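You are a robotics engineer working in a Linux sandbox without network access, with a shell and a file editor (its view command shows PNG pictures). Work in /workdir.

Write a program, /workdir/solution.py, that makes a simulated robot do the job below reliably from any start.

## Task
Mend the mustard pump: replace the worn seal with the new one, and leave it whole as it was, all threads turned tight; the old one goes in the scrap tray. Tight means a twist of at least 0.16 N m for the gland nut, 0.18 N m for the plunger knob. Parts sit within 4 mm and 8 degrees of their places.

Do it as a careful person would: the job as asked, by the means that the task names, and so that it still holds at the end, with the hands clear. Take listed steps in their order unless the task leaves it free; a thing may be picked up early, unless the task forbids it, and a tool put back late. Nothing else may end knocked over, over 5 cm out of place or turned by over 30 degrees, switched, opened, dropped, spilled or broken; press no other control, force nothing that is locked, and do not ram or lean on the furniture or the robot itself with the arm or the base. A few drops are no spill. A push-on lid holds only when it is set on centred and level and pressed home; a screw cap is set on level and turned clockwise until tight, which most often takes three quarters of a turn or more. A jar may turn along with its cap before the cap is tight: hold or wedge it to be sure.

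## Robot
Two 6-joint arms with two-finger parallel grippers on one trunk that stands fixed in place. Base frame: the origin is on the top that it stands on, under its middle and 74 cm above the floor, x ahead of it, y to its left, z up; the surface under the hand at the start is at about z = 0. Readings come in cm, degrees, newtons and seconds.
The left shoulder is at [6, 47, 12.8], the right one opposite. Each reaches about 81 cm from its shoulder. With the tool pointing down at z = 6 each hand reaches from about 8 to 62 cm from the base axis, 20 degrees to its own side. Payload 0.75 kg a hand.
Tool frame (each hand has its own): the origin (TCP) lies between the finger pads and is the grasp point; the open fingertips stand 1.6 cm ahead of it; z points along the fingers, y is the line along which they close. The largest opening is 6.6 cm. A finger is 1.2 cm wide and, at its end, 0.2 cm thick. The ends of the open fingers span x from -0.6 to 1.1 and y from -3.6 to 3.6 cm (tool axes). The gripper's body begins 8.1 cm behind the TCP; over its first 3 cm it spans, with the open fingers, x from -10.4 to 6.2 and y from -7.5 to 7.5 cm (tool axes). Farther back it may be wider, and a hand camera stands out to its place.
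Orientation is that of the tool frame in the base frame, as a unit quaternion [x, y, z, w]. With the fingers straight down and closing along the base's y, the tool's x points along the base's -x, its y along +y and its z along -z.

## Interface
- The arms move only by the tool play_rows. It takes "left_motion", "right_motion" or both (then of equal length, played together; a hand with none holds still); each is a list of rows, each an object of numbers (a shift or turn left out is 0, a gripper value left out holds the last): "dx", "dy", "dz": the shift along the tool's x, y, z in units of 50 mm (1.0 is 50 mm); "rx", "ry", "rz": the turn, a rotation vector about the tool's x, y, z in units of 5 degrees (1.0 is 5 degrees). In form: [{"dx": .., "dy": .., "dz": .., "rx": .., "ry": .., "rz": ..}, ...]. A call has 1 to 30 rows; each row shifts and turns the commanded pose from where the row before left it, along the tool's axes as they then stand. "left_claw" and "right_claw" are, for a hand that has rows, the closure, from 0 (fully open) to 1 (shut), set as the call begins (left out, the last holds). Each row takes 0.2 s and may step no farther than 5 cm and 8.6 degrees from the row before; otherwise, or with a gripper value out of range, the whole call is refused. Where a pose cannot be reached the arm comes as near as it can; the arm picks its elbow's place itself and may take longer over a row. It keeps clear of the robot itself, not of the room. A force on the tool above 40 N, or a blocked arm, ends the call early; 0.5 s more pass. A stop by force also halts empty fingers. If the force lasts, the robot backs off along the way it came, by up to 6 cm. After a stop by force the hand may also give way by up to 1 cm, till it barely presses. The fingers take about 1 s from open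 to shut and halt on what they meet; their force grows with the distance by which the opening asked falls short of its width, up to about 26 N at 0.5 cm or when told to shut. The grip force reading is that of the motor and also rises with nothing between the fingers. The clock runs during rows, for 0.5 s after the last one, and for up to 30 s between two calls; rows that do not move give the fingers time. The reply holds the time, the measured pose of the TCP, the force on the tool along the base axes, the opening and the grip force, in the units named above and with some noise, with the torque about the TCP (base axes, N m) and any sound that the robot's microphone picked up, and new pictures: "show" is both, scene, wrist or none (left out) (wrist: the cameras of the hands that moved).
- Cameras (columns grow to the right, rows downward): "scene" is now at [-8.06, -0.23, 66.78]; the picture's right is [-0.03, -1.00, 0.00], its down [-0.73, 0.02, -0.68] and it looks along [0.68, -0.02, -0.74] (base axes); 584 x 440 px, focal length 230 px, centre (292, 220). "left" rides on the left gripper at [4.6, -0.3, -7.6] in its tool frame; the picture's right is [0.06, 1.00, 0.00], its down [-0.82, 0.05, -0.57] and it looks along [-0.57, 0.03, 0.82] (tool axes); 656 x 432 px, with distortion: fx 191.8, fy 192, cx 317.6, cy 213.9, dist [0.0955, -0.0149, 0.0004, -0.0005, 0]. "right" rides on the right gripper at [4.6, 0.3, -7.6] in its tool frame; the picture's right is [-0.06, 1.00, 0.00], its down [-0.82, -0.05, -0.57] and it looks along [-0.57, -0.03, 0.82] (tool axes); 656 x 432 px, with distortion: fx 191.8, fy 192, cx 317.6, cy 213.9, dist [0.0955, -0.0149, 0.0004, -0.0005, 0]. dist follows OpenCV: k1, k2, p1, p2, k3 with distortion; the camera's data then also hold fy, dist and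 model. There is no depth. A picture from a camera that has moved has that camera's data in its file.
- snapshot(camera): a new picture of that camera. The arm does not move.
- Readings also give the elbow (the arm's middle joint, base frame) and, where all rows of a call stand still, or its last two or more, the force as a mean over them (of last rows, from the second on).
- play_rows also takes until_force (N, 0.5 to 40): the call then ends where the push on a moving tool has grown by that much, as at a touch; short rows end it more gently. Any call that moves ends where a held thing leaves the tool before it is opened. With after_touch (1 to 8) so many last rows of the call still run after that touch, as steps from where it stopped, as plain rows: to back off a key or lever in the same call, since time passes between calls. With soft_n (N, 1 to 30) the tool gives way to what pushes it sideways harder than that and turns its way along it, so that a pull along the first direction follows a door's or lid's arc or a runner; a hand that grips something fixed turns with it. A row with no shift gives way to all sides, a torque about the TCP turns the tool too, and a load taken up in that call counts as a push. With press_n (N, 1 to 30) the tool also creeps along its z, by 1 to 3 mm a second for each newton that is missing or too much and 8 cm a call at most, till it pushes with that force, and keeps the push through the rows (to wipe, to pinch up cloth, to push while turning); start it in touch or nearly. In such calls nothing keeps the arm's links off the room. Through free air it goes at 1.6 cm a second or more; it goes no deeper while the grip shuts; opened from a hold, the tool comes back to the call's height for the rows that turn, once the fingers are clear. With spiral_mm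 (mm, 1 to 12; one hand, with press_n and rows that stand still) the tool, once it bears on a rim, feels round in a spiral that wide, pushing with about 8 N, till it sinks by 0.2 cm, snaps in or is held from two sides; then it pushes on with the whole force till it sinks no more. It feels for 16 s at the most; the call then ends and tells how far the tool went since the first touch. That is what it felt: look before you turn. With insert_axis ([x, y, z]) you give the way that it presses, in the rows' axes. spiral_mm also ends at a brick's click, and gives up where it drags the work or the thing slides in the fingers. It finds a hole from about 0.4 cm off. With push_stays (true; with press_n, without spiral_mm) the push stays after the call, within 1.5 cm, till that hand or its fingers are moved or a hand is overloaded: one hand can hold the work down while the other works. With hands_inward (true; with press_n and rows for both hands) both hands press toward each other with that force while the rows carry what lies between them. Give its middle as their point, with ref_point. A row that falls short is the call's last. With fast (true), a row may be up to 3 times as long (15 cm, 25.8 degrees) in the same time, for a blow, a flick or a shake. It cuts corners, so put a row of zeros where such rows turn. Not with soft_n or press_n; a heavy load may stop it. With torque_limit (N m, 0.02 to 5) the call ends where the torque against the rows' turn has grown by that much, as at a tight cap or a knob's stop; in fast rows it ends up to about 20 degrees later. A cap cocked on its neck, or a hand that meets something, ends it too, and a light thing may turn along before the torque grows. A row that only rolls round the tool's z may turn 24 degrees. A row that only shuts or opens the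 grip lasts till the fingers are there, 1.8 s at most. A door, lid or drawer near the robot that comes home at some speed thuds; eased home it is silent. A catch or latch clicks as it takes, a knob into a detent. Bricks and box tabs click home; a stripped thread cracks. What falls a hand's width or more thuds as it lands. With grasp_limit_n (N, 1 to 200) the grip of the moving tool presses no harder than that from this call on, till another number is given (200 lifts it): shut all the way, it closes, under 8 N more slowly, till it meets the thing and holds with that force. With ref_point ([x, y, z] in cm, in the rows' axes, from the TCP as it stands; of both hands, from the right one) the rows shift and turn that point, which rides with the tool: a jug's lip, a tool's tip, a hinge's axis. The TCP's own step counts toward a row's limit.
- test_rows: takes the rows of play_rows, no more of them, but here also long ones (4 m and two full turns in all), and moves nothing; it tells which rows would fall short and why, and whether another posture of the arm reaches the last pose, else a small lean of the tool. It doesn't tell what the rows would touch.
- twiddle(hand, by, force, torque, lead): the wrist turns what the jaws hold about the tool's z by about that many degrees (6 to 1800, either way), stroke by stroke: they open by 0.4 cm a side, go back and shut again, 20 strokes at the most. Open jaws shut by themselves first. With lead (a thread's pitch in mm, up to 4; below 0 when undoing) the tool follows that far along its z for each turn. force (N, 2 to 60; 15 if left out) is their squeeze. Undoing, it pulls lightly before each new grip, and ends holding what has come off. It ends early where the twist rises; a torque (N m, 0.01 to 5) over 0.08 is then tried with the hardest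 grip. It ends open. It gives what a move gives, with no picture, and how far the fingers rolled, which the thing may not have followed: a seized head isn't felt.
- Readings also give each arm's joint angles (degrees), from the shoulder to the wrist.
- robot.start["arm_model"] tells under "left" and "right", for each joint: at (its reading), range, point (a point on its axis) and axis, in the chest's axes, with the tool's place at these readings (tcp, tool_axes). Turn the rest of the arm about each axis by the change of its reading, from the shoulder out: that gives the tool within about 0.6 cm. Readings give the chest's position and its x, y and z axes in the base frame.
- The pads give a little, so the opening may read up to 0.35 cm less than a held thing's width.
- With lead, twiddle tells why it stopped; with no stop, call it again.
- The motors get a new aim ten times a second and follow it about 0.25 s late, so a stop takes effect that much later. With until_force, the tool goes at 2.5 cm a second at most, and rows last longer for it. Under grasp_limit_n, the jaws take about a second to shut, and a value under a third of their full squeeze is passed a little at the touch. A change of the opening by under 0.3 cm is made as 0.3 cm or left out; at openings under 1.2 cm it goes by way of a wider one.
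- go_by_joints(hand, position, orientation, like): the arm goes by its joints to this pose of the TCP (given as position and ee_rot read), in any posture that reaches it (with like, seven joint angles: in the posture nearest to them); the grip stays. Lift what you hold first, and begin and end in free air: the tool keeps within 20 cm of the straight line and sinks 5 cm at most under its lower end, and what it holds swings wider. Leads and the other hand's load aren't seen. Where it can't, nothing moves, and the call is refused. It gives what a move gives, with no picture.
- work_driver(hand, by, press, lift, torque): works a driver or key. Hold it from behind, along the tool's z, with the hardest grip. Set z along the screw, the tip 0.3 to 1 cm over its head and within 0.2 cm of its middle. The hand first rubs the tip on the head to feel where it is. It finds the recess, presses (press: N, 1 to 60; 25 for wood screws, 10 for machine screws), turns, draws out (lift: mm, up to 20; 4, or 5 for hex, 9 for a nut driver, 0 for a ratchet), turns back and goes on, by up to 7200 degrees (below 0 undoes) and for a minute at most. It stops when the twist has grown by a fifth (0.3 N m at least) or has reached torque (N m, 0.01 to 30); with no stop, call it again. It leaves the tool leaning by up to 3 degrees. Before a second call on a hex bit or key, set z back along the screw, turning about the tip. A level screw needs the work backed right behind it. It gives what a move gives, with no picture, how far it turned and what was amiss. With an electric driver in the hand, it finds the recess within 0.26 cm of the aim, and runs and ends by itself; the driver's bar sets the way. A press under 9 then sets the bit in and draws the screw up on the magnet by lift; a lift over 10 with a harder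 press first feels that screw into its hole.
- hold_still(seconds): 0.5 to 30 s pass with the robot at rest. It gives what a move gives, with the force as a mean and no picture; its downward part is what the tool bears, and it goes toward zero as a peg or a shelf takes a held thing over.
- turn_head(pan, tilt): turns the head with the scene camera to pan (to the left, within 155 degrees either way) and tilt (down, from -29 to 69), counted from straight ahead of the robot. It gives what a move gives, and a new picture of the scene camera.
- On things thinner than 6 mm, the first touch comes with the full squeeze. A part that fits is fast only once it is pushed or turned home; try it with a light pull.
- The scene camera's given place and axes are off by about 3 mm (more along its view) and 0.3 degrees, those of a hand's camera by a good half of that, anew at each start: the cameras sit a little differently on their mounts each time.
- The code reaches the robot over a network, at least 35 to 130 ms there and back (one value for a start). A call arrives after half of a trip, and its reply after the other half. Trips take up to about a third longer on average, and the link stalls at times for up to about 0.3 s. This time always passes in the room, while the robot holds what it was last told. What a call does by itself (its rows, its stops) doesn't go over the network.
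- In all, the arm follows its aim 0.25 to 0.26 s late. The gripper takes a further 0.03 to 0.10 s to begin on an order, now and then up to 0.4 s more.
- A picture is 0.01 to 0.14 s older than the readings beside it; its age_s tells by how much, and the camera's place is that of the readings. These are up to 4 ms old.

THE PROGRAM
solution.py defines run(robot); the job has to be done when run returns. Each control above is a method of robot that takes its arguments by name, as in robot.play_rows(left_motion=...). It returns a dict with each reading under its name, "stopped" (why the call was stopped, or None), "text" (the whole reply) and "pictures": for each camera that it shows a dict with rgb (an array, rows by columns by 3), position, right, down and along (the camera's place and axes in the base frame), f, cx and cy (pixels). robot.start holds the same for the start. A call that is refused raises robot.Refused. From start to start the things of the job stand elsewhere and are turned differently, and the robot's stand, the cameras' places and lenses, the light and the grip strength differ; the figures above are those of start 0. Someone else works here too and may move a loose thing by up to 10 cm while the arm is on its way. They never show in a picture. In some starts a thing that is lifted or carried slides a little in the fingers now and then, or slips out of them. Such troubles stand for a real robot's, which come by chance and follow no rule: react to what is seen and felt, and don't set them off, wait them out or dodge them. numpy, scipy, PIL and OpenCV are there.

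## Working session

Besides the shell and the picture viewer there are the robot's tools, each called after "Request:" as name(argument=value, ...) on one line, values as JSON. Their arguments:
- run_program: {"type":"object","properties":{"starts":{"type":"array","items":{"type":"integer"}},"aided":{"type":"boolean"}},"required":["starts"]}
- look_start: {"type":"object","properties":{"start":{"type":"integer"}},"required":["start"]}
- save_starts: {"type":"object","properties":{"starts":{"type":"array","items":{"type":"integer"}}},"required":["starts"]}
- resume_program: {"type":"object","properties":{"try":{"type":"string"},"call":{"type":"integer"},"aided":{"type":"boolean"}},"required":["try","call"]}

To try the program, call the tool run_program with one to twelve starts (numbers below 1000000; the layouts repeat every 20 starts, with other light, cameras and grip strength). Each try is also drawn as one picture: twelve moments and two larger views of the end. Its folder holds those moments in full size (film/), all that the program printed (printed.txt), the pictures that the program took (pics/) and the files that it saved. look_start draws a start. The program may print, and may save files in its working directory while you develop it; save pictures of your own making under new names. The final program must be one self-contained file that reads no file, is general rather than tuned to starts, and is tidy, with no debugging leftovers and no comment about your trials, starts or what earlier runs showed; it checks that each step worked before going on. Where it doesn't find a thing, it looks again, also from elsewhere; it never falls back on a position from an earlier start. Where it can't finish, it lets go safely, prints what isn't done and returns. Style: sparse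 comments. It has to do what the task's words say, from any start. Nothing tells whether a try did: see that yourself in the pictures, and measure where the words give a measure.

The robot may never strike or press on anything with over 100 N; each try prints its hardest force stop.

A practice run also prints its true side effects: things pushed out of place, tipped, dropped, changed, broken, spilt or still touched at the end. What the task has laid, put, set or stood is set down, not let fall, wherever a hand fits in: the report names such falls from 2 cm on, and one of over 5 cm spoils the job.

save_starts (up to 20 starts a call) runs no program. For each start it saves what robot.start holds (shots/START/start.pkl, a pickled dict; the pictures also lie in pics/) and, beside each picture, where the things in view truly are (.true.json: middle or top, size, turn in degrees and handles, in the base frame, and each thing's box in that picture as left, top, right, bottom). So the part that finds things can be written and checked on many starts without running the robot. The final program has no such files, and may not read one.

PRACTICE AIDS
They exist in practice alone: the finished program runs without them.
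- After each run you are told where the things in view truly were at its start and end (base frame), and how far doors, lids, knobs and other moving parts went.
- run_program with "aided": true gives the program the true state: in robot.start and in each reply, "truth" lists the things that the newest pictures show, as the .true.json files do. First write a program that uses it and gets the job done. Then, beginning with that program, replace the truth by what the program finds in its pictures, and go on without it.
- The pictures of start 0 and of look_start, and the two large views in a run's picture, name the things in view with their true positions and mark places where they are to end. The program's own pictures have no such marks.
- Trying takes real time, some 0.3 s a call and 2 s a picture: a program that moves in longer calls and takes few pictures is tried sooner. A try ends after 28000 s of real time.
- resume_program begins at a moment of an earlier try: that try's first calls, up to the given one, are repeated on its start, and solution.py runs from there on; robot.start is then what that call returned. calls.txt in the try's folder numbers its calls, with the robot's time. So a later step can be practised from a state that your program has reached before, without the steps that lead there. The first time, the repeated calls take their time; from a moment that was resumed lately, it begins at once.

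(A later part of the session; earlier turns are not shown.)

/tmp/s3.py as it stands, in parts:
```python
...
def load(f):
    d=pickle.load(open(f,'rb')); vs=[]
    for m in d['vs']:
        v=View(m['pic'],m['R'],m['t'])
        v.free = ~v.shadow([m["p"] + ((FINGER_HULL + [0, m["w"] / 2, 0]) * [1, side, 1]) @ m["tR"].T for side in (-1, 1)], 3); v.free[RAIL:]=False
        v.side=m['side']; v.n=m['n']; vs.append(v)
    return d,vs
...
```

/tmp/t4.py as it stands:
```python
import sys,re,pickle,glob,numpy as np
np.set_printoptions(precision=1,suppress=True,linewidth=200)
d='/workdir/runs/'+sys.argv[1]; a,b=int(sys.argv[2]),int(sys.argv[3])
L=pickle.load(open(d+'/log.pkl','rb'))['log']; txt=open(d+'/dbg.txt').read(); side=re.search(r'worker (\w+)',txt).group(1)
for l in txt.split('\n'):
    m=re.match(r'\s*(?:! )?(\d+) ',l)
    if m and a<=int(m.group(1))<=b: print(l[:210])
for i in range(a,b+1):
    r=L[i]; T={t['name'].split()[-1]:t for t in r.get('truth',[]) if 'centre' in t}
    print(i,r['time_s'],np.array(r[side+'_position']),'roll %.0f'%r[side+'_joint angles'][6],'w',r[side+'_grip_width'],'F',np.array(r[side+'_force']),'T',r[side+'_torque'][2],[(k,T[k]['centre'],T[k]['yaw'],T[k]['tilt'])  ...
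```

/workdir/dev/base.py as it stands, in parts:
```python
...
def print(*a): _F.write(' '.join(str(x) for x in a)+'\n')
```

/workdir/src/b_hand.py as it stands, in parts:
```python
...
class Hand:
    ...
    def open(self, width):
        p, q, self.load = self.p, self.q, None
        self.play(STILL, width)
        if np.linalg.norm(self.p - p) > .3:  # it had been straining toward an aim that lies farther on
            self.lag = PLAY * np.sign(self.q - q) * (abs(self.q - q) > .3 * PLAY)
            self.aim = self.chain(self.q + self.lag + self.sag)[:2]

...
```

```bash
cd /workdir && python3 - <<'EOF'
import pickle
L=pickle.load(open('runs/042_start161/log.pkl','rb'))['log']; last=None
for i,r in enumerate(L):
    for t in r.get('truth',[]):
        if 'worn' in t['name'] and 'centre' in t and i>245 and t['centre']!=last: print(i,r['time_s'],t['centre'],t['tilt'],r['left_position'],r['right_position']); last=t['centre']
EOF
python3 /tmp/t4.py 042_start179 326 346 nut | cut -c1-220; awk '/^DROP bush/{f=1} /==== /{f=0} f' runs/042_start170/dbg.txt | cut -c1-230 | head -70
```

```text
246 464.7 [25.9, 24.9, 5.4] 1 [26.19, 25.16, 6.64] [27.07, -46.27, 33.47]
247 466.4 [25.8, 24.9, 2.0] 1 [26.12, 25.18, 3.15] [27.07, -46.27, 33.47]
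248 467.5 [25.9, 24.9, 0.9] 0 [26.16, 25.1, 2.1] [27.07, -46.27, 33.48]
249 468.6 [25.8, 24.9, 0.9] 0 [26.08, 25.13, 2.1] [27.07, -46.27, 33.48]
555 1042.4 [27.7, 22.6, 0.9] 0 [26.26, 24.71, 6.51] [27.6, -46.34, 32.69]
556 1043.2 [29.5, 20.6, 0.9] 0 [26.33, 24.65, 6.44] [27.6, -46.34, 32.7]
   326 t631 see_pump(view326) -> Fit([24.39  2.34  0.04] tilt [0.02 0.21] lv [10.4  12.67] share [0.95 0.91]) [lv 12.70] T[24.5, 2.0, 14.6]/0/-40.0
   328 t633 see_pump(view328) -> Fit([24.38  2.35  0.03] tilt [0.09 0.08] lv [10.4  12.66] share [0.92 0.91]) [lv 12.70] T[24.5, 2.0, 14.6]/0/-40.0
   331 t638 close_on([24.41  2.37 14.6 ], [0. 0. 1.], 200) ->  [held [-0.04  0.    0.63] -0] T[24.5, 2.0, 14.6]/0/-40.0 p [24.34  2.39 15.23] r 0 w 4.3 Fz 5.6 Tz -0.02
   332 touch to [24.34  2.39 16.53] err [-0.03  0.1  -0.76] Fz -6.3
   333 touch to [24.34  2.39 15.23] err [-0.    0.06  0.01] Fz 2.7
   334 t642 open(5.61) ->  p [24.23  2.49 15.26] r 0 w 5.6 Fz 2.6 Tz -0.04
    336 t644 see_pump(view336) -> Fit([24.4   2.33 -0.04] tilt [-0.02 -0.07] lv [10.4  12.78] share [0.86 0.68]) [lv 12.70] T[24.5, 2.0, 14.6]/0/-40.0
    338 t648 close_on([24.39  2.31 14.6 ], [0. 0. 1.], 200) ->  [held [ 0.09 -0.    0.65] 0] T[24.5, 2.0, 14.6]/0/-40.0 p [24.32  2.36 15.25] r -160 w 4.23 Fz 6.3 Tz -0.03
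   ! 340 play_rows stopped in row 2 (left hand): the torque grew by the amount asked; the commanded pose is now the measured one stopped in row 2 (left hand): the torque grew by the amount asked; the commanded 
   340 t650 stroke(-1, 200) -> reply [held [ 0.09 -0.    0.65] 0] T[24.2, 2.1, 14.6]/0/-42.0 p [24.25  2.31 15.26] r -155 w 4.27 Fz 2.3 Tz -0.03
   341 touch to [24.25  2.31 16.56] err [-0.02  0.27 -1.13] Fz -20.2
   342 touch to [24.25  2.31 15.26] err [0.13 0.06 0.09] Fz 5.1
   343 t653 open(5.61) ->  p [24.24  2.37 15.23] r -156 w 5.63 Fz 2.8 Tz 0.01
    344 t654 see_pump(view344) -> Fit([24.19  2.56 -0.06] tilt [ 0.15 -0.18] lv [10.4  12.77] share [0.85 0.66]) [lv 12.70] T[24.3, 2.2, 14.6]/0/-40.0
    346 t657 close_on([24.23  2.51 14.6 ], [0. 0. 1.], 200) ->  [held [ 0.05 -0.    0.37] -0] T[24.3, 2.2, 14.6]/0/-40.0 p [24.17  2.53 14.97] r -156 w 4.27 Fz 5.1 Tz -0.03
326 631.3 [23.1  1.5 24. ] roll 1 w 5.56 F [-6.3 17.9 -9.1] T -0.02 [('pump', [22.3, 2.0, 10.4], -90.0, 0), ('nut', [24.5, 2.0, 14.6], -40.0, 0)] None
327 632.4 [24.6  1.9 19.2] roll -0 w 5.56 F [  7.7 -18.8   4.5] T 0.03 [('pump', [22.3, 2.0, 10.4], -90.0, 0), ('nut', [24.5, 2.0, 14.6], -40.0, 0)] None
328 633.2 [24.6  2.  19.2] roll -0 w 5.56 F [  7.5 -18.8   5.2] T -0.02 [('pump', [22.3, 2.0, 10.4], -90.0, 0), ('nut', [24.5, 2.0, 14.6], -40.0, 0)] None
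329 635.0 [24.3  2.1 15.1] roll -1 w 5.56 F [-1.5  4.1  1. ] T 0.02 [('pump', [22.3, 2.0, 10.4], -90.0, 0), ('nut', [24.5, 2.0, 14.6], -40.0, 0)] None
330 636.4 [24.4  2.2 15.4] roll 0 w 5.56 F [-0.5 -1.3  5.1] T -0.01 [('pump', [22.3, 2.0, 10.4], -90.0, 0), ('nut', [24.5, 2.0, 14.6], -40.0, 0)] None
331 638.1 [24.4  2.3 15.3] roll 0 w 4.3 F [ 0.6 -1.   5.6] T -0.02 [('pump', [22.3, 2.0, 10.4], -90.0, 0), ('nut', [24.5, 2.0, 14.6], -40.0, 0)] None
332 639.6 [24.3  2.4 15.9] roll 0 w 4.3 F [-2.9  5.8 -6.3] T 0.01 [('pump', [22.3, 2.0, 10.4], -90.0, 0), ('nut', [24.5, 2.1, 15.2], -40.0, 0)] None
333 640.4 [24.4  2.3 15.4] roll 0 w 4.3 F [  8.3 -19.6   2.7] T -0.01 [('pump', [22.3, 2.0, 10.4], -90.0, 0), ('nut', [24.5, 2.0, 14.6], -40.0, 0)] None
334 641.5 [24.2  2.4 15.4] roll 0 w 5.6 F [  6.8 -17.3   2.6] T -0.04 [('pump', [22.3, 2.0, 10.4], -90.0, 0), ('nut', [24.5, 2.0, 14.6], -40.0, 0)] None
335 643.6 [24.2  2.4 15.4] roll -160 w 5.6 F [-0.4  0.5 -4.6] T 0.02 [('pump', [22.3, 2.0, 10.4], -90.0, 0), ('nut', [24.5, 2.0, 14.6], -40.0, 0)] None
336 644.4 [24.2  2.4 15.5] roll -160 w 5.6 F [-0.1 -0.5 -4.2] T 0.02 [('pump', [22.3, 2.0, 10.4], -90.0, 0), ('nut', [24.5, 2.0, 14.6], -40.0, 0)] None
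337 646.0 [24.4  2.3 15.4] roll -160 w 5.6 F [ 1.2 -1.4  4.2] T -0.03 [('pump', [22.3, 2.0, 10.4], -90.0, 0), ('nut', [24.5, 2.0, 14.6], -40.0, 0)] None
338 647.6 [24.4  2.3 15.4] roll -160 w 4.23 F [ 0.9 -1.3  6.3] T -0.03 [('pump', [22.3, 2.0, 10.4], -90.0, 0), ('nut', [24.5, 2.0, 14.6], -40.0, 0)] None
339 648.6 [24.4  2.3 15.4] roll -160 w 4.23 F [-3.1  5.1 -4.5] T -0.06 [('pump', [22.3, 2.0, 10.4], -90.0, 0), ('nut', [24.5, 2.0, 14.6], -40.0, 0)] None
340 649.6 [24.3  2.2 15.4] roll -155 w 4.27 F [ 2.4 -7.3  2.3] T -0.03 [('pump', [22.1, 1.4, 10.4], -71.0, 0), ('nut', [24.2, 2.1, 14.6], -42.0, 0)] stopped in row 2 (left hand): the torque grew by the amount asked; the 
341 651.1 [24.2  2.5 15.6] roll -155 w 4.27 F [ -7.1  17.2 -20.2] T 0.04 [('pump', [22.1, 1.6, 10.5], -69.0, 1), ('nut', [24.2, 2.5, 14.7], -41.0, 1)] None
342 651.9 [24.4  2.3 15.5] roll -155 w 4.23 F [  7.8 -18.2   5.1] T -0.06 [('pump', [22.2, 1.4, 10.4], -69.0, 0), ('nut', [24.3, 2.2, 14.6], -40.0, 0)] None
343 653.1 [24.3  2.3 15.4] roll -156 w 5.63 F [  6.6 -16.3   2.8] T 0.01 [('pump', [22.2, 1.4, 10.4], -69.0, 0), ('nut', [24.3, 2.2, 14.6], -40.0, 0)] None
344 654.0 [24.3  2.3 15.4] roll -156 w 5.63 F [  6.2 -14.3   3.4] T 0.01 [('pump', [22.2, 1.4, 10.4], -69.0, 0), ('nut', [24.3, 2.2, 14.6], -40.0, 0)] None
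345 655.5 [24.2  2.4 15.2] roll -156 w 5.63 F [ 0.4 -1.4  3.6] T -0.02 [('pump', [22.2, 1.4, 10.4], -69.0, 0), ('nut', [24.3, 2.2, 14.6], -40.0, 0)] None
346 657.0 [24.2  2.4 15.1] roll -156 w 4.27 F [0.4 0.4 5.1] T -0.03 [('pump', [22.2, 1.4, 10.4], -69.0, 0), ('nut', [24.3, 2.2, 14.6], -40.0, 0)] None
DROP bush at [  7.68 -16.06   3.29] w 0.0
 !! set_down: the bush slipped from the fingers
!! remove: the bush slipped from the fingers
> recover ()
 213 t393 open(3.83) ->  p [  7.65 -16.11   3.25] r 28 w 3.79 Fz 1.4 Tz 0.01
 > survey ()
> remove (bush)
 > pick (right, bush)
  > find (right, bush)
   > survey ()
   217 t402 spot_part(view217, [29.72 -3.   -0.  ]) -> ([  9.04 -15.58   0.6 ], [25.77 -0.7  11.  ], [26.69 -5.38 11.  ]) [at None [0. 0. 1.]] T[8.6, -15.7, 0.6]/0/-99.0
     219 t410 spot_part(view219, [  9.04 -15.58   0.6 ], 14) -> () [at [  9.04 -15.58   0.6 ] [0. 0. 1.]] T[2.6, -23.5, 0.6]/0/-102.0
    219 t410 examine(view219) -> False [at [  9.04 -15.58   0.6 ] [0. 0. 1.]] T[2.6, -23.5, 0.6]/0/-102.0
   219 t410 hover() ->  [at [  9.04 -15.58   0.6 ] [0. 0. 1.]] T[2.6, -23.5, 0.6]/0/-102.0
     221 t421 spot_part(view221, [25.77 -0.7  11.  ], 14) -> ([27.54 -6.16 11.  ], [25.24 -1.02 11.  ]) [at [25.77 -0.7  11.  ] [0. 0. 1.]] T[2.6, -23.5, 0.6]/0/-102.0
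    221 t421 examine(view221) -> False [at [25.77 -0.7  11.  ] [0. 0. 1.]] T[2.6, -23.5, 0.6]/0/-102.0
   221 t421 hover() ->  [at [25.77 -0.7  11.  ] [0. 0. 1.]] T[2.6, -23.5, 0.6]/0/-102.0
     223 t428 spot_part(view223, [26.69 -5.38 11.  ], 14) -> ([30.29 -7.37 11.  ], [26.47 -4.92 11.  ]) [at [26.69 -5.38 11.  ] [0. 0. 1.]] T[2.6, -23.5, 0.6]/0/-102.0
    223 t428 examine(view223) -> False [at [26.69 -5.38 11.  ] [0. 0. 1.]] T[2.6, -23.5, 0.6]/0/-102.0
   223 t428 hover() ->  [at [26.69 -5.38 11.  ] [0. 0. 1.]] T[2.6, -23.5, 0.6]/0/-102.0
    225 t436 see_pump(view225) -> Fit([29.17 -3.6  -0.11] tilt [ 0.01 -0.01] lv [10.4] share [0.97])
   225 t436 on_rod() -> False [at None [0. 0. 1.]] T[2.6, -23.5, 0.6]/0/-102.0
   231 t450 spot_part(view227, [29.17 -3.6   0.  ]) -> () [at None [0. 0. 1.]] T[2.6, -23.5, 0.6]/0/-102.0
   231 t450 spot_part(view229, [29.17 -3.6   0.  ]) -> () [at None [0. 0. 1.]] T[2.6, -23.5, 0.6]/0/-102.0
   231 t450 spot_part(view231, [29.17 -3.6   0.  ]) -> ([27.48 -7.08 11.  ], [24.84 -5.23 11.  ]) [at None [0. 0. 1.]] T[2.6, -23.5, 0.6]/0/-102.0
     233 t458 spot_part(view233, [27.48 -7.08 11.  ], 14) -> ([ 19.62 -11.72   0.6 ]) [at [27.48 -7.08 11.  ] [0. 0. 1.]] T[2.6, -23.5, 0.6]/0/-102.0
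    233 t458 examine(view233) -> False [at [27.48 -7.08 11.  ] [0. 0. 1.]] T[2.6, -23.5, 0.6]/0/-102.0
   233 t458 hover() ->  [at [27.48 -7.08 11.  ] [0. 0. 1.]] T[2.6, -23.5, 0.6]/0/-102.0
     235 t466 spot_part(view235, [24.84 -5.23 11.  ], 14) -> ([26.17 -6.03 11.  ]) [at [24.84 -5.23 11.  ] [0. 0. 1.]] T[2.6, -23.5, 0.6]/0/-102.0
    235 t466 examine(view235) -> False [at [24.84 -5.23 11.  ] [0. 0. 1.]] T[2.6, -23.5, 0.6]/0/-102.0
   235 t466 hover() ->  [at [24.84 -5.23 11.  ] [0. 0. 1.]] T[2.6, -23.5, 0.6]/0/-102.0
   237 t470 spot_part(view237, [29.17 -3.6   0.  ]) -> ([  9.8  -13.26   0.6 ]) [at None [0. 0. 1.]] T[2.6, -23.5, 0.6]/0/-102.0
     239 t476 spot_part(view239, [  9.8  -13.26   0.6 ], 14) -> () [at [  9.8  -13.26   0.6 ] [0. 0. 1.]] T[2.6, -23.5, 0.6]/0/-102.0
    239 t476 examine(view239) -> False [at [  9.8  -13.26   0.6 ] [0. 0. 1.]] T[2.6, -23.5, 0.6]/0/-102.0
   239 t476 hover() ->  [at [  9.8  -13.26   0.6 ] [0. 0. 1.]] T[2.6, -23.5, 0.6]/0/-102.0
   241 t483 spot_part(view241, [29.17 -3.6   0.  ]) -> () [at None [0. 0. 1.]] T[2.6, -23.5, 0.6]/0/-102.0
   243 t490 spot_part(view243, [29.17 -3.6   0.  ]) -> ([27.4  -0.31 11.  ]) [at None [0. 0. 1.]] T[2.6, -23.5, 0.6]/0/-102.0
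     245 t496 spot_part(view245, [27.4  -0.31 11.  ], 14) -> ([26.82 -3.55 11.  ], [32.07 -3.05 11.  ]) [at [27.4  -0.31 11.  ] [0. 0. 1.]] T[2.6, -23.5, 0.6]/0/-102.0
    245 t496 examine(view245) -> False [at [27.4  -0.31 11.  ] [0. 0. 1.]] T[2.6, -23.5, 0.6]/0/-102.0
   245 t496 hover() ->  [at [27.4  -0.31 11.  ] [0. 0. 1.]] T[2.6, -23.5, 0.6]/0/-102.0
   248 t508 spot_part(view248, [29.17 -3.6   0.  ]) -> () [at None [0. 0. 1.]] T[2.6, -23.5, 0.6]/0/-102.0
   251 t516 spot_part(view251, [29.17 -3.6   0.  ]) -> ([39.92 -8.64  0.6 ]) [at None [0. 0. 1.]] T[2.6, -23.5, 0.6]/0/-102.0
     254 t527 spot_part(view254, [39.92 -8.64  0.6 ], 14) -> () [at [39.92 -8.64  0.6 ] [0. 0. 1.]] T[2.6, -23.5, 0.6]/0/-102.0
    254 t527 examine(view254) -> False [at [39.92 -8.64  0.6 ] [0. 0. 1.]] T[2.6, -23.5, 0.6]/0/-102.0
   254 t527 hover() ->  [at [39.92 -8.64  0.6 ] [0. 0. 1.]] T[2.6, -23.5, 0.6]/0/-102.0
   257 t540 spot_part(view257, [29.17 -3.6   0.  ]) -> () [at None [0. 0. 1.]] T[2.6, -23.5, 0.6]/0/-102.0
   259 t547 spot_part(view259, [29.17 -3.6   0.  ]) -> ([27.3  -6.75 11.  ]) [at None [0. 0. 1.]] T[2.6, -23.5, 0.6]/0/-102.0
   261 t553 spot_part(view261, [29.17 -3.6   0.  ]) -> ([25.38  0.37 11.  ]) [at None [0. 0. 1.]] T[2.6, -23.5, 0.6]/0/-102.0
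     264 t565 spot_part(view264, [25.38  0.37 11.  ], 14) -> ([30.8  -0.33 11.  ], [28.07 -5.55 11.  ]) [at [25.38  0.37 11.  ] [0. 0. 1.]] T[2.6, -23.5, 0.6]/0/-102.0
    264 t565 examine(view264) -> False [at [25.38  0.37 11.  ] [0. 0. 1.]] T[2.6, -23.5, 0.6]/0/-102.0
   264 t565 hover() ->  [at [25.38  0.37 11.  ] [0. 0. 1.]] T[2.6, -23.5, 0.6]/0/-102.0
   266 t573 spot_part(view, [29.17 -3.6   0.  ]) -> ([37.25  2.83  0.6 ]) [at None [0. 0. 1.]] T[2.6, -23.5, 0.6]/0/-102.0
    267 t576 open(4.03) ->  p [25.54 46.84 33.63] r 1 w 4.0 Fz -4.6 Tz -0.04
     269 t583 spot_part(view269, [37.25  2.83  0.6 ], 14) -> () [at [37.25  2.83  0.6 ] [0. 0. 1.]] T[2.6, -23.5, 0.6]/0/-102.0
    269 t583 examine(view269) -> False [at [37.25  2.83  0.6 ] [0. 0. 1.]] T[2.6, -23.5, 0.6]/0/-102.0
   269 t583 hover() ->  [at [37.25  2.83  0.6 ] [0. 0. 1.]] T[2.6, -23.5, 0.6]/0/-102.0
   270 t587 spot_part(view, [29.17 -3.6   0.  ]) -> ([24.66 -1.1  11.  ]) [at None [0. 0. 1.]] T[2.6, -23.5, 0.6]/0/-102.0
  !! find: the bush is not to be found within reach
 !! pick: the bush is not to be found within reach
!! remove: the bush is not to be found within reach
> recover ()
 > survey ()
> remove (bush)
 > pick (right, bush)
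  > find (right, bush)
   > survey ()
   275 t599 spot_part(view275, [29.7  -2.98 -0.  ]) -> [6] [at None [0. 0. 1.]] T[2.6, -23.5, 0.6]/0/-102.0
     278 t610 spot_part(view278, [ 20.54 -21.66   0.6 ], 14) -> ([ 19.69 -25.85   0.6 ]) [at [ 20.54 -21.66   0.6 ] [0. 0. 1.]] T[2.6, -23.5, 0.6]/0/-102.0
    278 t610 examine(view278) -> False [at [ 20.54 -21.66   0.6 ] [0. 0. 1.]] T[2.6, -23.5, 0.6]/0/-102.0
   278 t610 hover() ->  [at [ 20.54 -21.66   0.6 ] [0. 0. 1.]] T[2.6, -23.5, 0.6]/0/-102.0
```

```bash
cd /workdir; wc -l src/*; cat dev/final.sh; cat src/a_vision.py
```

```text
  331 src/a_vision.py
  309 src/b_hand.py
  110 src/c_parts.py
  154 src/d_table.py
  695 src/e_job.py
 1599 total
#!/bin/bash
cd /workdir; python3 - <<'PY'
import glob
open('solution.py','w').write('\n\n\n'.join(open(f).read().strip('\n') for f in sorted(glob.glob('src/[a-z]_*.py'))) + '\n')
PY
"""Replaces the worn seal of the mustard pump. Lengths are in cm, angles in degrees."""
from contextlib import suppress
from itertools import islice

import cv2
import numpy as np
from scipy.ndimage import distance_transform_edt, map_coordinates
from scipy.spatial.transform import Rotation

UP = np.array([0., 0., 1.])
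FLAT = np.array([1., 1., 0.])
CELL = .5
GROUND = np.stack(np.meshgrid(np.arange(-15, 75, CELL), np.arange(-70, 70, CELL), 0., indexing='ij'), -1)[:, :, 0]


def unit(v):
    return v / (np.linalg.norm(v, axis=-1, keepdims=True) + 1e-12)


def rot(v):
    return cv2.Rodrigues(np.radians(np.asarray(v, float)))[0]


def rotvec(R):
    return Rotation.from_matrix(R).as_rotvec(degrees=True)


def angle(a, b):
    return float(np.degrees(np.arccos(np.clip(a @ b, -1, 1))))


def basis(axis, toward):
    e = unit(toward - axis * (axis @ toward))
    return np.stack([e, np.cross(axis, e), axis], 1)


def heading(degrees):
    return rot(degrees * UP)[:, 0]


def rims(r, z0, z1, foot, axis=UP, n=16):
    """Points on the two rims of a cylinder."""
    th = np.arange(n) * 2 * np.pi / n
    P = np.concatenate([np.c_[r * np.cos(th), r * np.sin(th), np.full(n, z)] for z in (z0, z1)])
    return foot + P @ basis(axis, np.array([.6, .7, .1])).T


def refine(residual, x, sigma, weight, scale, rounds=3):
    """Robust Gauss-Newton with a zero-mean prior on x."""
    for _ in range(rounds):
        r = residual(x)
        J = np.stack([(residual(x + 1e-4 * e) - r) / 1e-4 for e in np.eye(len(x))], 1)
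        Jw = J.T * (weight / (1 + (r / scale) ** 2))
        x = x - np.linalg.solve(Jw @ J + np.diag(sigma ** -2.), Jw @ r + x / sigma ** 2)
    return x


class Shape:
    """A round part: solids (r, z0, z1) and the edges (arc, r, z, channel) that it shows, true to within rough."""

    def __init__(self, solids, edges, rough=0.):
        self.solids, self.edges, self.rough = solids, edges, rough
        self.radius = max(s[0] for s in solids)
        self.height = max(s[2] for s in solids)


class View:
    """A picture and its camera."""

    def __init__(self, pic, R=None, t=None):
        self.rgb = pic['rgb'].astype(np.float32)
        if R is None:
            u, _, v = np.linalg.svd(np.stack([pic['right'], pic['down'], pic['along']], 1))
            R, t = u @ v, np.array(pic['position'], float)
        self.R, self.t = R, t
        self.K = np.array([[pic['f'], 0, pic['cx']], [0, pic.get('fy', pic['f']), pic['cy']], [0, 0, 1.]])
        self.dist = np.array(pic.get('dist', [0.] * 5), float)
        self.h, self.w = self.rgb.shape[:2]
        self.free = self.changed = np.ones((self.h, self.w), bool)
        self.cache = {}

    def pixels(self, Q):
        z = np.maximum(Q[..., 2], .5)
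        x, y = Q[..., 0] / z, Q[..., 1] / z
        k1, k2, p1, p2, _ = self.dist
        r2 = np.minimum(x * x + y * y, 4.5)
        g = 1 + k1 * r2 + k2 * r2 * r2
        x, y = x * g + 2 * p1 * x * y + p2 * (r2 + 2 * x * x), y * g + p1 * (r2 + 2 * y * y) + 2 * p2 * x * y
        return np.stack([self.K[0, 0] * x + self.K[0, 2], self.K[1, 1] * y + self.K[1, 2]], -1)

    def project(self, P):
        return self.pixels((np.asarray(P, float) - self.t) @ self.R)

    def rays(self, uv):
        uv = np.asarray(uv, float).reshape(-1, 1, 2)
        n = cv2.undistortPointsIter(uv, self.K, self.dist, None, None, (3, 30, 1e-6))[:, 0]
        return unit(np.c_[n, np.ones(len(n))]) @ self.R.T

    def on_plane(self, uv, z):
        d = self.rays(uv)
        return self.t + d * ((z - self.t[2]) / np.minimum(d[:, 2:], -1e-3))

    def sees(self, uv):
        u, v = np.round(uv).astype(int).T
        inside = (u > 4) & (u < self.w - 5) & (v > 4) & (v < self.h - 5)
        return inside & self.free[np.clip(v, 0, self.h - 1), np.clip(u, 0, self.w - 1)]

    def values(self, image, P):
        """What an image of this view holds at those of these points that are in sight."""
        uv = self.project(P)
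        u, v = uv[self.sees(uv)].round().astype(int).T
        return image[v, u]

    def hull(self, P):
        return cv2.convexHull(np.clip(self.project(P), -2000, 2000).round().astype(np.int32))

    def shadow(self, bodies, margin=0):
        """The pixels that these convex bodies cover."""
        out = np.zeros((self.h, self.w), np.uint8)
        for P in bodies:
            if ((P - self.t) @ self.R[:, 2]).max() > 1:
                cv2.fillConvexPoly(out, self.hull(P), 1)
        return cv2.dilate(out, np.ones((2 * margin + 1,) * 2, np.uint8)) > 0

    def mask(self, colour):
        if 'tints' not in self.cache:
            r, g, b = cv2.split(np.log(cv2.GaussianBlur(self.rgb, (0, 0), .8) + 8))
            tints = np.stack([r - g, g - b, (r + g + b) / 3], -1)
            top = self.values(tints, GROUND[30:140:3, 60:220:3].reshape(-1, 3))
            top = np.r_[top[(top[:, 0] > .1) & (abs(top[:, 1] - top[:, 0] - .15) < .25)], [WOOD]]
            wood = np.median(top[top[:, :2].sum(1) >= np.median(top[:, :2].sum(1))], 0)
            wood = np.median(np.r_[top[abs(top - wood)[:, :2].sum(1) < .15], [wood]], 0)
            self.cache['tints'] = cv2.split(tints - wood)
        return COLOURS[colour](*self.cache['tints']) & self.free

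    def compare(self, earlier):
        """Notes what has changed since an earlier picture, if that was taken from the same place."""
        if np.linalg.norm(rotvec(self.R.T @ earlier.R)) < .3:
            now, then = (np.log(cv2.GaussianBlur(view.rgb, (0, 0), .8) + 25) for view in (self, earlier))
            self.changed = abs(now - then - np.median(now - then, (0, 1))).max(2) > .13

    def channel(self, name):
        if name not in self.cache:
            r, g, b = cv2.split(cv2.GaussianBlur(self.rgb, (0, 0), .6))
            self.cache[name] = CHANNELS[name](r, g, b)
        return self.cache[name]


def closed(image, size):
    return cv2.morphologyEx(image, cv2.MORPH_CLOSE, cv2.getStructuringElement(cv2.MORPH_ELLIPSE, (size, size)))


def texture(level):
    """High where fine bright and dark lines lie close together."""
    return closed(np.minimum(closed(level, 5) + closed(-level, 5), .3), 9)


def contrast(level):
    mean, square = (cv2.GaussianBlur(x, (0, 0), 2) for x in (level, level ** 2))
    return np.sqrt(np.maximum(square - mean ** 2, 0))


# Each channel is higher on its part than around it; a step of 1 is a faint edge.
CHANNELS = {
    'yellow': lambda r, g, b: (np.minimum(r, g) - b) / 10,
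    'grey': lambda r, g, b: 20 * (b - r) / ((r + g + b) / 3 + 30),
    'dark': lambda r, g, b: -(r + g + b) / 24,
    'black': lambda r, g, b: CHANNELS['dark'](r, g, b) + .6 * CHANNELS['grey'](r, g, b),
    'white': lambda r, g, b: (b - .4 * r) / 7,
    'blue': lambda r, g, b: (b - r) / 8,
    'ochre': lambda r, g, b: 20 * (2 * np.log(g + 8) - np.log(r + 8) - np.log(b + 8)),
    'coil': lambda r, g, b: 12 * texture(np.log((r + g + b) / 3 + 25)) + .6 * closed(CHANNELS['grey'](r, g, b), 7),
}

# Colours by their log red/green, log green/blue and log brightness, each less that of the table top.
WOOD = np.float32([.25, .35, 4.65])
COLOURS = {
    'wood': lambda a, b, v: (abs(a) < .09) & (abs(b) < .15) & (a + b > -.17),
    'red': lambda a, b, v: (a > .25) & (a - b > .3),
    'yellow': lambda a, b, v: (b - np.minimum(a, 0) + .4 * np.maximum(v, 0) > .5) & (b > .2) & (a < .15),
    'ochre': lambda a, b, v: (b - 1.5 * a > .17) & (b > .08) & (b < .55),
    'blue': lambda a, b, v: a + b < -.95,
    'white': lambda a, b, v: (a + b < -.2) & (a + b > -.9) & (v > 0),
    'black': lambda a, b, v: (a + b < -.2) & (a + b > -.9) & (v < -.1) | (v < -1.2),
    'steel': lambda a, b, v: (a + b < -.17) & (a + b > -.9) & (v > -.55),
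    'coil': lambda a, b, v: (closed(-a - b, 7) > .08) & (a + b > -.9) & (contrast(v) > .08),
}


def hidden(P, eye, solids):
    out = np.zeros(len(P), bool)
    D = eye - P + [0, 0, 1e-9]
    nearest = -(P[:, :2] * D[:, :2]).sum(1) / ((D[:, :2] ** 2).sum(1) + 1e-9)
    for r, z0, z1 in solids:
        ta, tb = (z0 - P[:, 2]) / D[:, 2], (z1 - P[:, 2]) / D[:, 2]
        lo, hi = np.maximum(np.minimum(ta, tb), 0), np.minimum(np.maximum(ta, tb), 1)
        t = np.clip(nearest, lo, np.maximum(hi, lo))
        out |= (hi > lo) & (np.linalg.norm(P[:, :2] + t[:, None] * D[:, :2], axis=1) < r)
    return out


def outline(edge, eye, focal):
    """Points, tangents and outward normals of an edge, for an eye in the x-z plane."""
    arc, r, z = edge[:3]
    limb = np.arccos(min(r / (eye[0] + 1e-9), 1))
    if arc in ('top', 'bottom'):
        arc = 'far' if (eye[2] > z) == (arc == 'top') else 'near'
    if arc == 'side':
        n = max(2, int((z[1] - z[0]) * 3)) if limb > .3 else 0
        zs, th = np.tile(np.linspace(z[0], z[1], n + 2)[1:-1], 2), np.repeat([limb, -limb], n)
        T = np.tile(UP, (2 * n, 1))
    else:
        n = int(np.clip(1.8 * r * focal / np.hypot(eye[0], eye[2] - z), 20, 120))
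        th = (np.arange(n) + .5) / n * 2 * np.pi - np.pi
        lo, hi = {'far': (limb, 4), 'back': (1.9, 4), 'near': (0, limb), 'all': (0, 4)}[arc]
        th = th[(abs(th) > lo) & (abs(th) < hi)]
        zs, T = th * 0 + z, np.stack([-np.sin(th), np.cos(th), th * 0], 1)
    N = np.stack([np.cos(th), np.sin(th), th * 0], 1)
    return N * r + zs[:, None] * UP, T, N


def edge_points(view, shapes, foot, axis, levels, blockers):
    B = basis(axis, view.t - foot)
    eye, groups = (view.t - foot) @ B, []
    for i, (shape, h) in enumerate(zip(shapes, levels)):
        own = [(r - .06, z0 + .03, z1 - .03) for r, z0, z1 in shape.solids]
        above = [(r + .12, z0 + k + .03, z1 + k + .1) for other, k in zip(shapes[i + 1:], levels[i + 1:])
                 for r, z0, z1 in other.solids]
        for edge in shape.edges:
            P, T, N = outline(edge, eye - h * UP, view.K[0, 0])
            W = foot + (P + h * UP) @ B.T
            uv = view.project(W)
            n = unit(view.project(W + .01 * T @ B.T) - uv)[:, ::-1] * [1, -1]
            n *= np.sign(((view.project(W + .01 * N @ B.T) - uv) * n).sum(1))[:, None]
            ok = view.sees(uv) & ~hidden(P, eye - h * UP, own) & ~hidden(P + h * UP, eye, above)
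            if edge[0] == 'top':
                ok &= ~hidden(P, 2 * P - eye + h * UP, own)
            for other, c, a in blockers:
                C = basis(a, view.t - c)
                ok &= ~hidden((W - c) @ C, (view.t - c) @ C, [(r + .2, z0 - .15, z1 + .15) for r, z0, z1 in other.solids])
            if ok.any():
                groups.append(dict(part=np.full(ok.sum(), i), channel=edge[3], P=P[ok], uv=uv[ok], n=n[ok]))
    return B, groups


def find_edges(view, channel, uv, n, reach):
    """Offset along each normal at which the channel falls most, and a weight for it."""
    t = np.arange(-reach - 1, reach + 1.01, .5)
    profile = 0
    for side in (-1, 0, 1):
        q = uv[:, None] + n[:, None] * t[:, None] + side * n[:, None, ::-1] * [1, -1]
        profile = profile + map_coordinates(view.channel(channel), [q[..., 1], q[..., 0]], order=1, mode='nearest') / 3
    G, t = profile[:, :-4] - profile[:, 4:], t[2:-2]
    peak = (G[:, 1:-1] >= G[:, :-2]) & (G[:, 1:-1] > G[:, 2:])
    score = np.where(peak, G[:, 1:-1] * (1 - .5 * (t[1:-1] / reach) ** 2), 0)
    k, i = score.argmax(1) + 1, np.arange(len(uv))
    before, top, after = G[i, k - 1], G[i, k], G[i, k + 1]
    offset = t[k] + .5 * np.clip(.5 * (before - after) / np.minimum(before - 2 * top + after, -1e-6), -1, 1)
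    return offset, np.where(score.max(1) > 0, np.clip(top - .6, 0, 1), 0)


def best_shift(view, groups, reach):
    d = np.arange(-reach, reach + 1)
    score = np.zeros((len(d), len(d)))
    for g in groups:
        gy, gx = np.gradient(cv2.GaussianBlur(view.channel(g['channel']), (0, 0), 1.5))
        u, v = g['uv'].round().astype(int).T[:, :, None, None]
        u, v = np.clip(u + d, 0, view.w - 1), np.clip(v + d[:, None], 0, view.h - 1)
        fall = -(gx[v, u] * g['n'][:, 0, None, None] + gy[v, u] * g['n'][:, 1, None, None])
        score += (np.clip(fall, -.3, 1) * view.free[v, u]).sum(0)
    row, col = np.unravel_index(score.argmax(), score.shape)
    return np.array([d[col], d[row]], float)


def patches(view, mask, shape, z):
    """Middles, taken at height z, of the patches that are about as large as the shape would be there."""
    mask = cv2.morphologyEx(mask.astype(np.uint8), cv2.MORPH_CLOSE, np.ones((3, 3), np.uint8))
    _, _, stats, middles = cv2.connectedComponentsWithStats(mask)
    found = []
    for area, uv in zip(stats[1:, 4], middles[1:]):
        if area > 5 and view.rays(uv)[0, 2] < -.2:
            p = view.on_plane(uv, z)[0]
            size = area / (cv2.contourArea(view.hull(rims(shape.radius, -shape.height / 2, shape.height / 2, p))) + 1)
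            if .12 < size < 2.2:
                found.append((abs(np.log(size)), p))
    return [p for _, p in sorted(found, key=lambda f: f[0])]


class Fit:
    """Pose of coaxial shapes in a view, from a guess and how far off it may be."""

    def __init__(self, view, shapes, foot, axis, levels=(0,), shift=.5, tilt=2., slide=0., search=0, blockers=()):
        count, levels = len(shapes), np.array(levels, float)
        sigma = np.r_[np.ones(3) * shift, [np.radians(tilt)] * 2, np.ones(count) * slide] + 1e-5
        pivot, across = levels.mean() + shapes[-1].height / 2, basis(axis, view.t - foot)[:, :2]

        def pose(x):
            a = unit(axis + across @ x[3:5])
            return foot + pivot * (axis - a) + x[:3], a, levels + x[5:]

        def residual(x):
            c, a, h = pose(x)
            return ((view.project(c + (P + h[part, None] * UP) @ basis(a, B[:, 0]).T) - found) * n).sum(1)

        x, slack = np.zeros(5 + count), max(1, shapes[0].rough * view.K[0, 0] / np.linalg.norm(view.t - foot))
        self.view, self.foot, self.axis, self.levels = view, foot, axis, levels
        self.share, self.count = np.zeros(count), np.zeros(count, int)
        for reach in (0,) * bool(search) + (6, 4, 2.5, 2, 2):
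            B, groups = edge_points(view, shapes, *pose(x), blockers)
            if not groups:
                return
            P, uv, n, part = (np.concatenate([g[k] for g in groups]) for k in ('P', 'uv', 'n', 'part'))
            if reach:
                reach = max(reach, round(1.5 * slack))
                offset, weight = np.hstack([find_edges(view, g['channel'], g['uv'], g['n'], reach) for g in groups])
                found = uv + n * offset[:, None]
                x = refine(residual, x, sigma, weight * 1.5, reach / 4)
            else:
                shifts = [best_shift(view, [g for g in groups if g['part'][0] == i], search) for i in range(count)]
                found = uv + np.array(shifts)[part]
                x = refine(residual, x, sigma, np.full(len(P), .03), 8)
        self.foot, self.axis, self.levels = pose(x)
        good = (weight > .3) & (abs(residual(x)) < slack)
        self.count = np.bincount(part[good], minlength=count)
        self.share = self.count / np.maximum(np.bincount(part, minlength=count), 1)
        self.points = (P + self.levels[part, None] * UP)[good], found[good], n[good]

    def at(self, height):
        return self.foot + height * self.axis
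```

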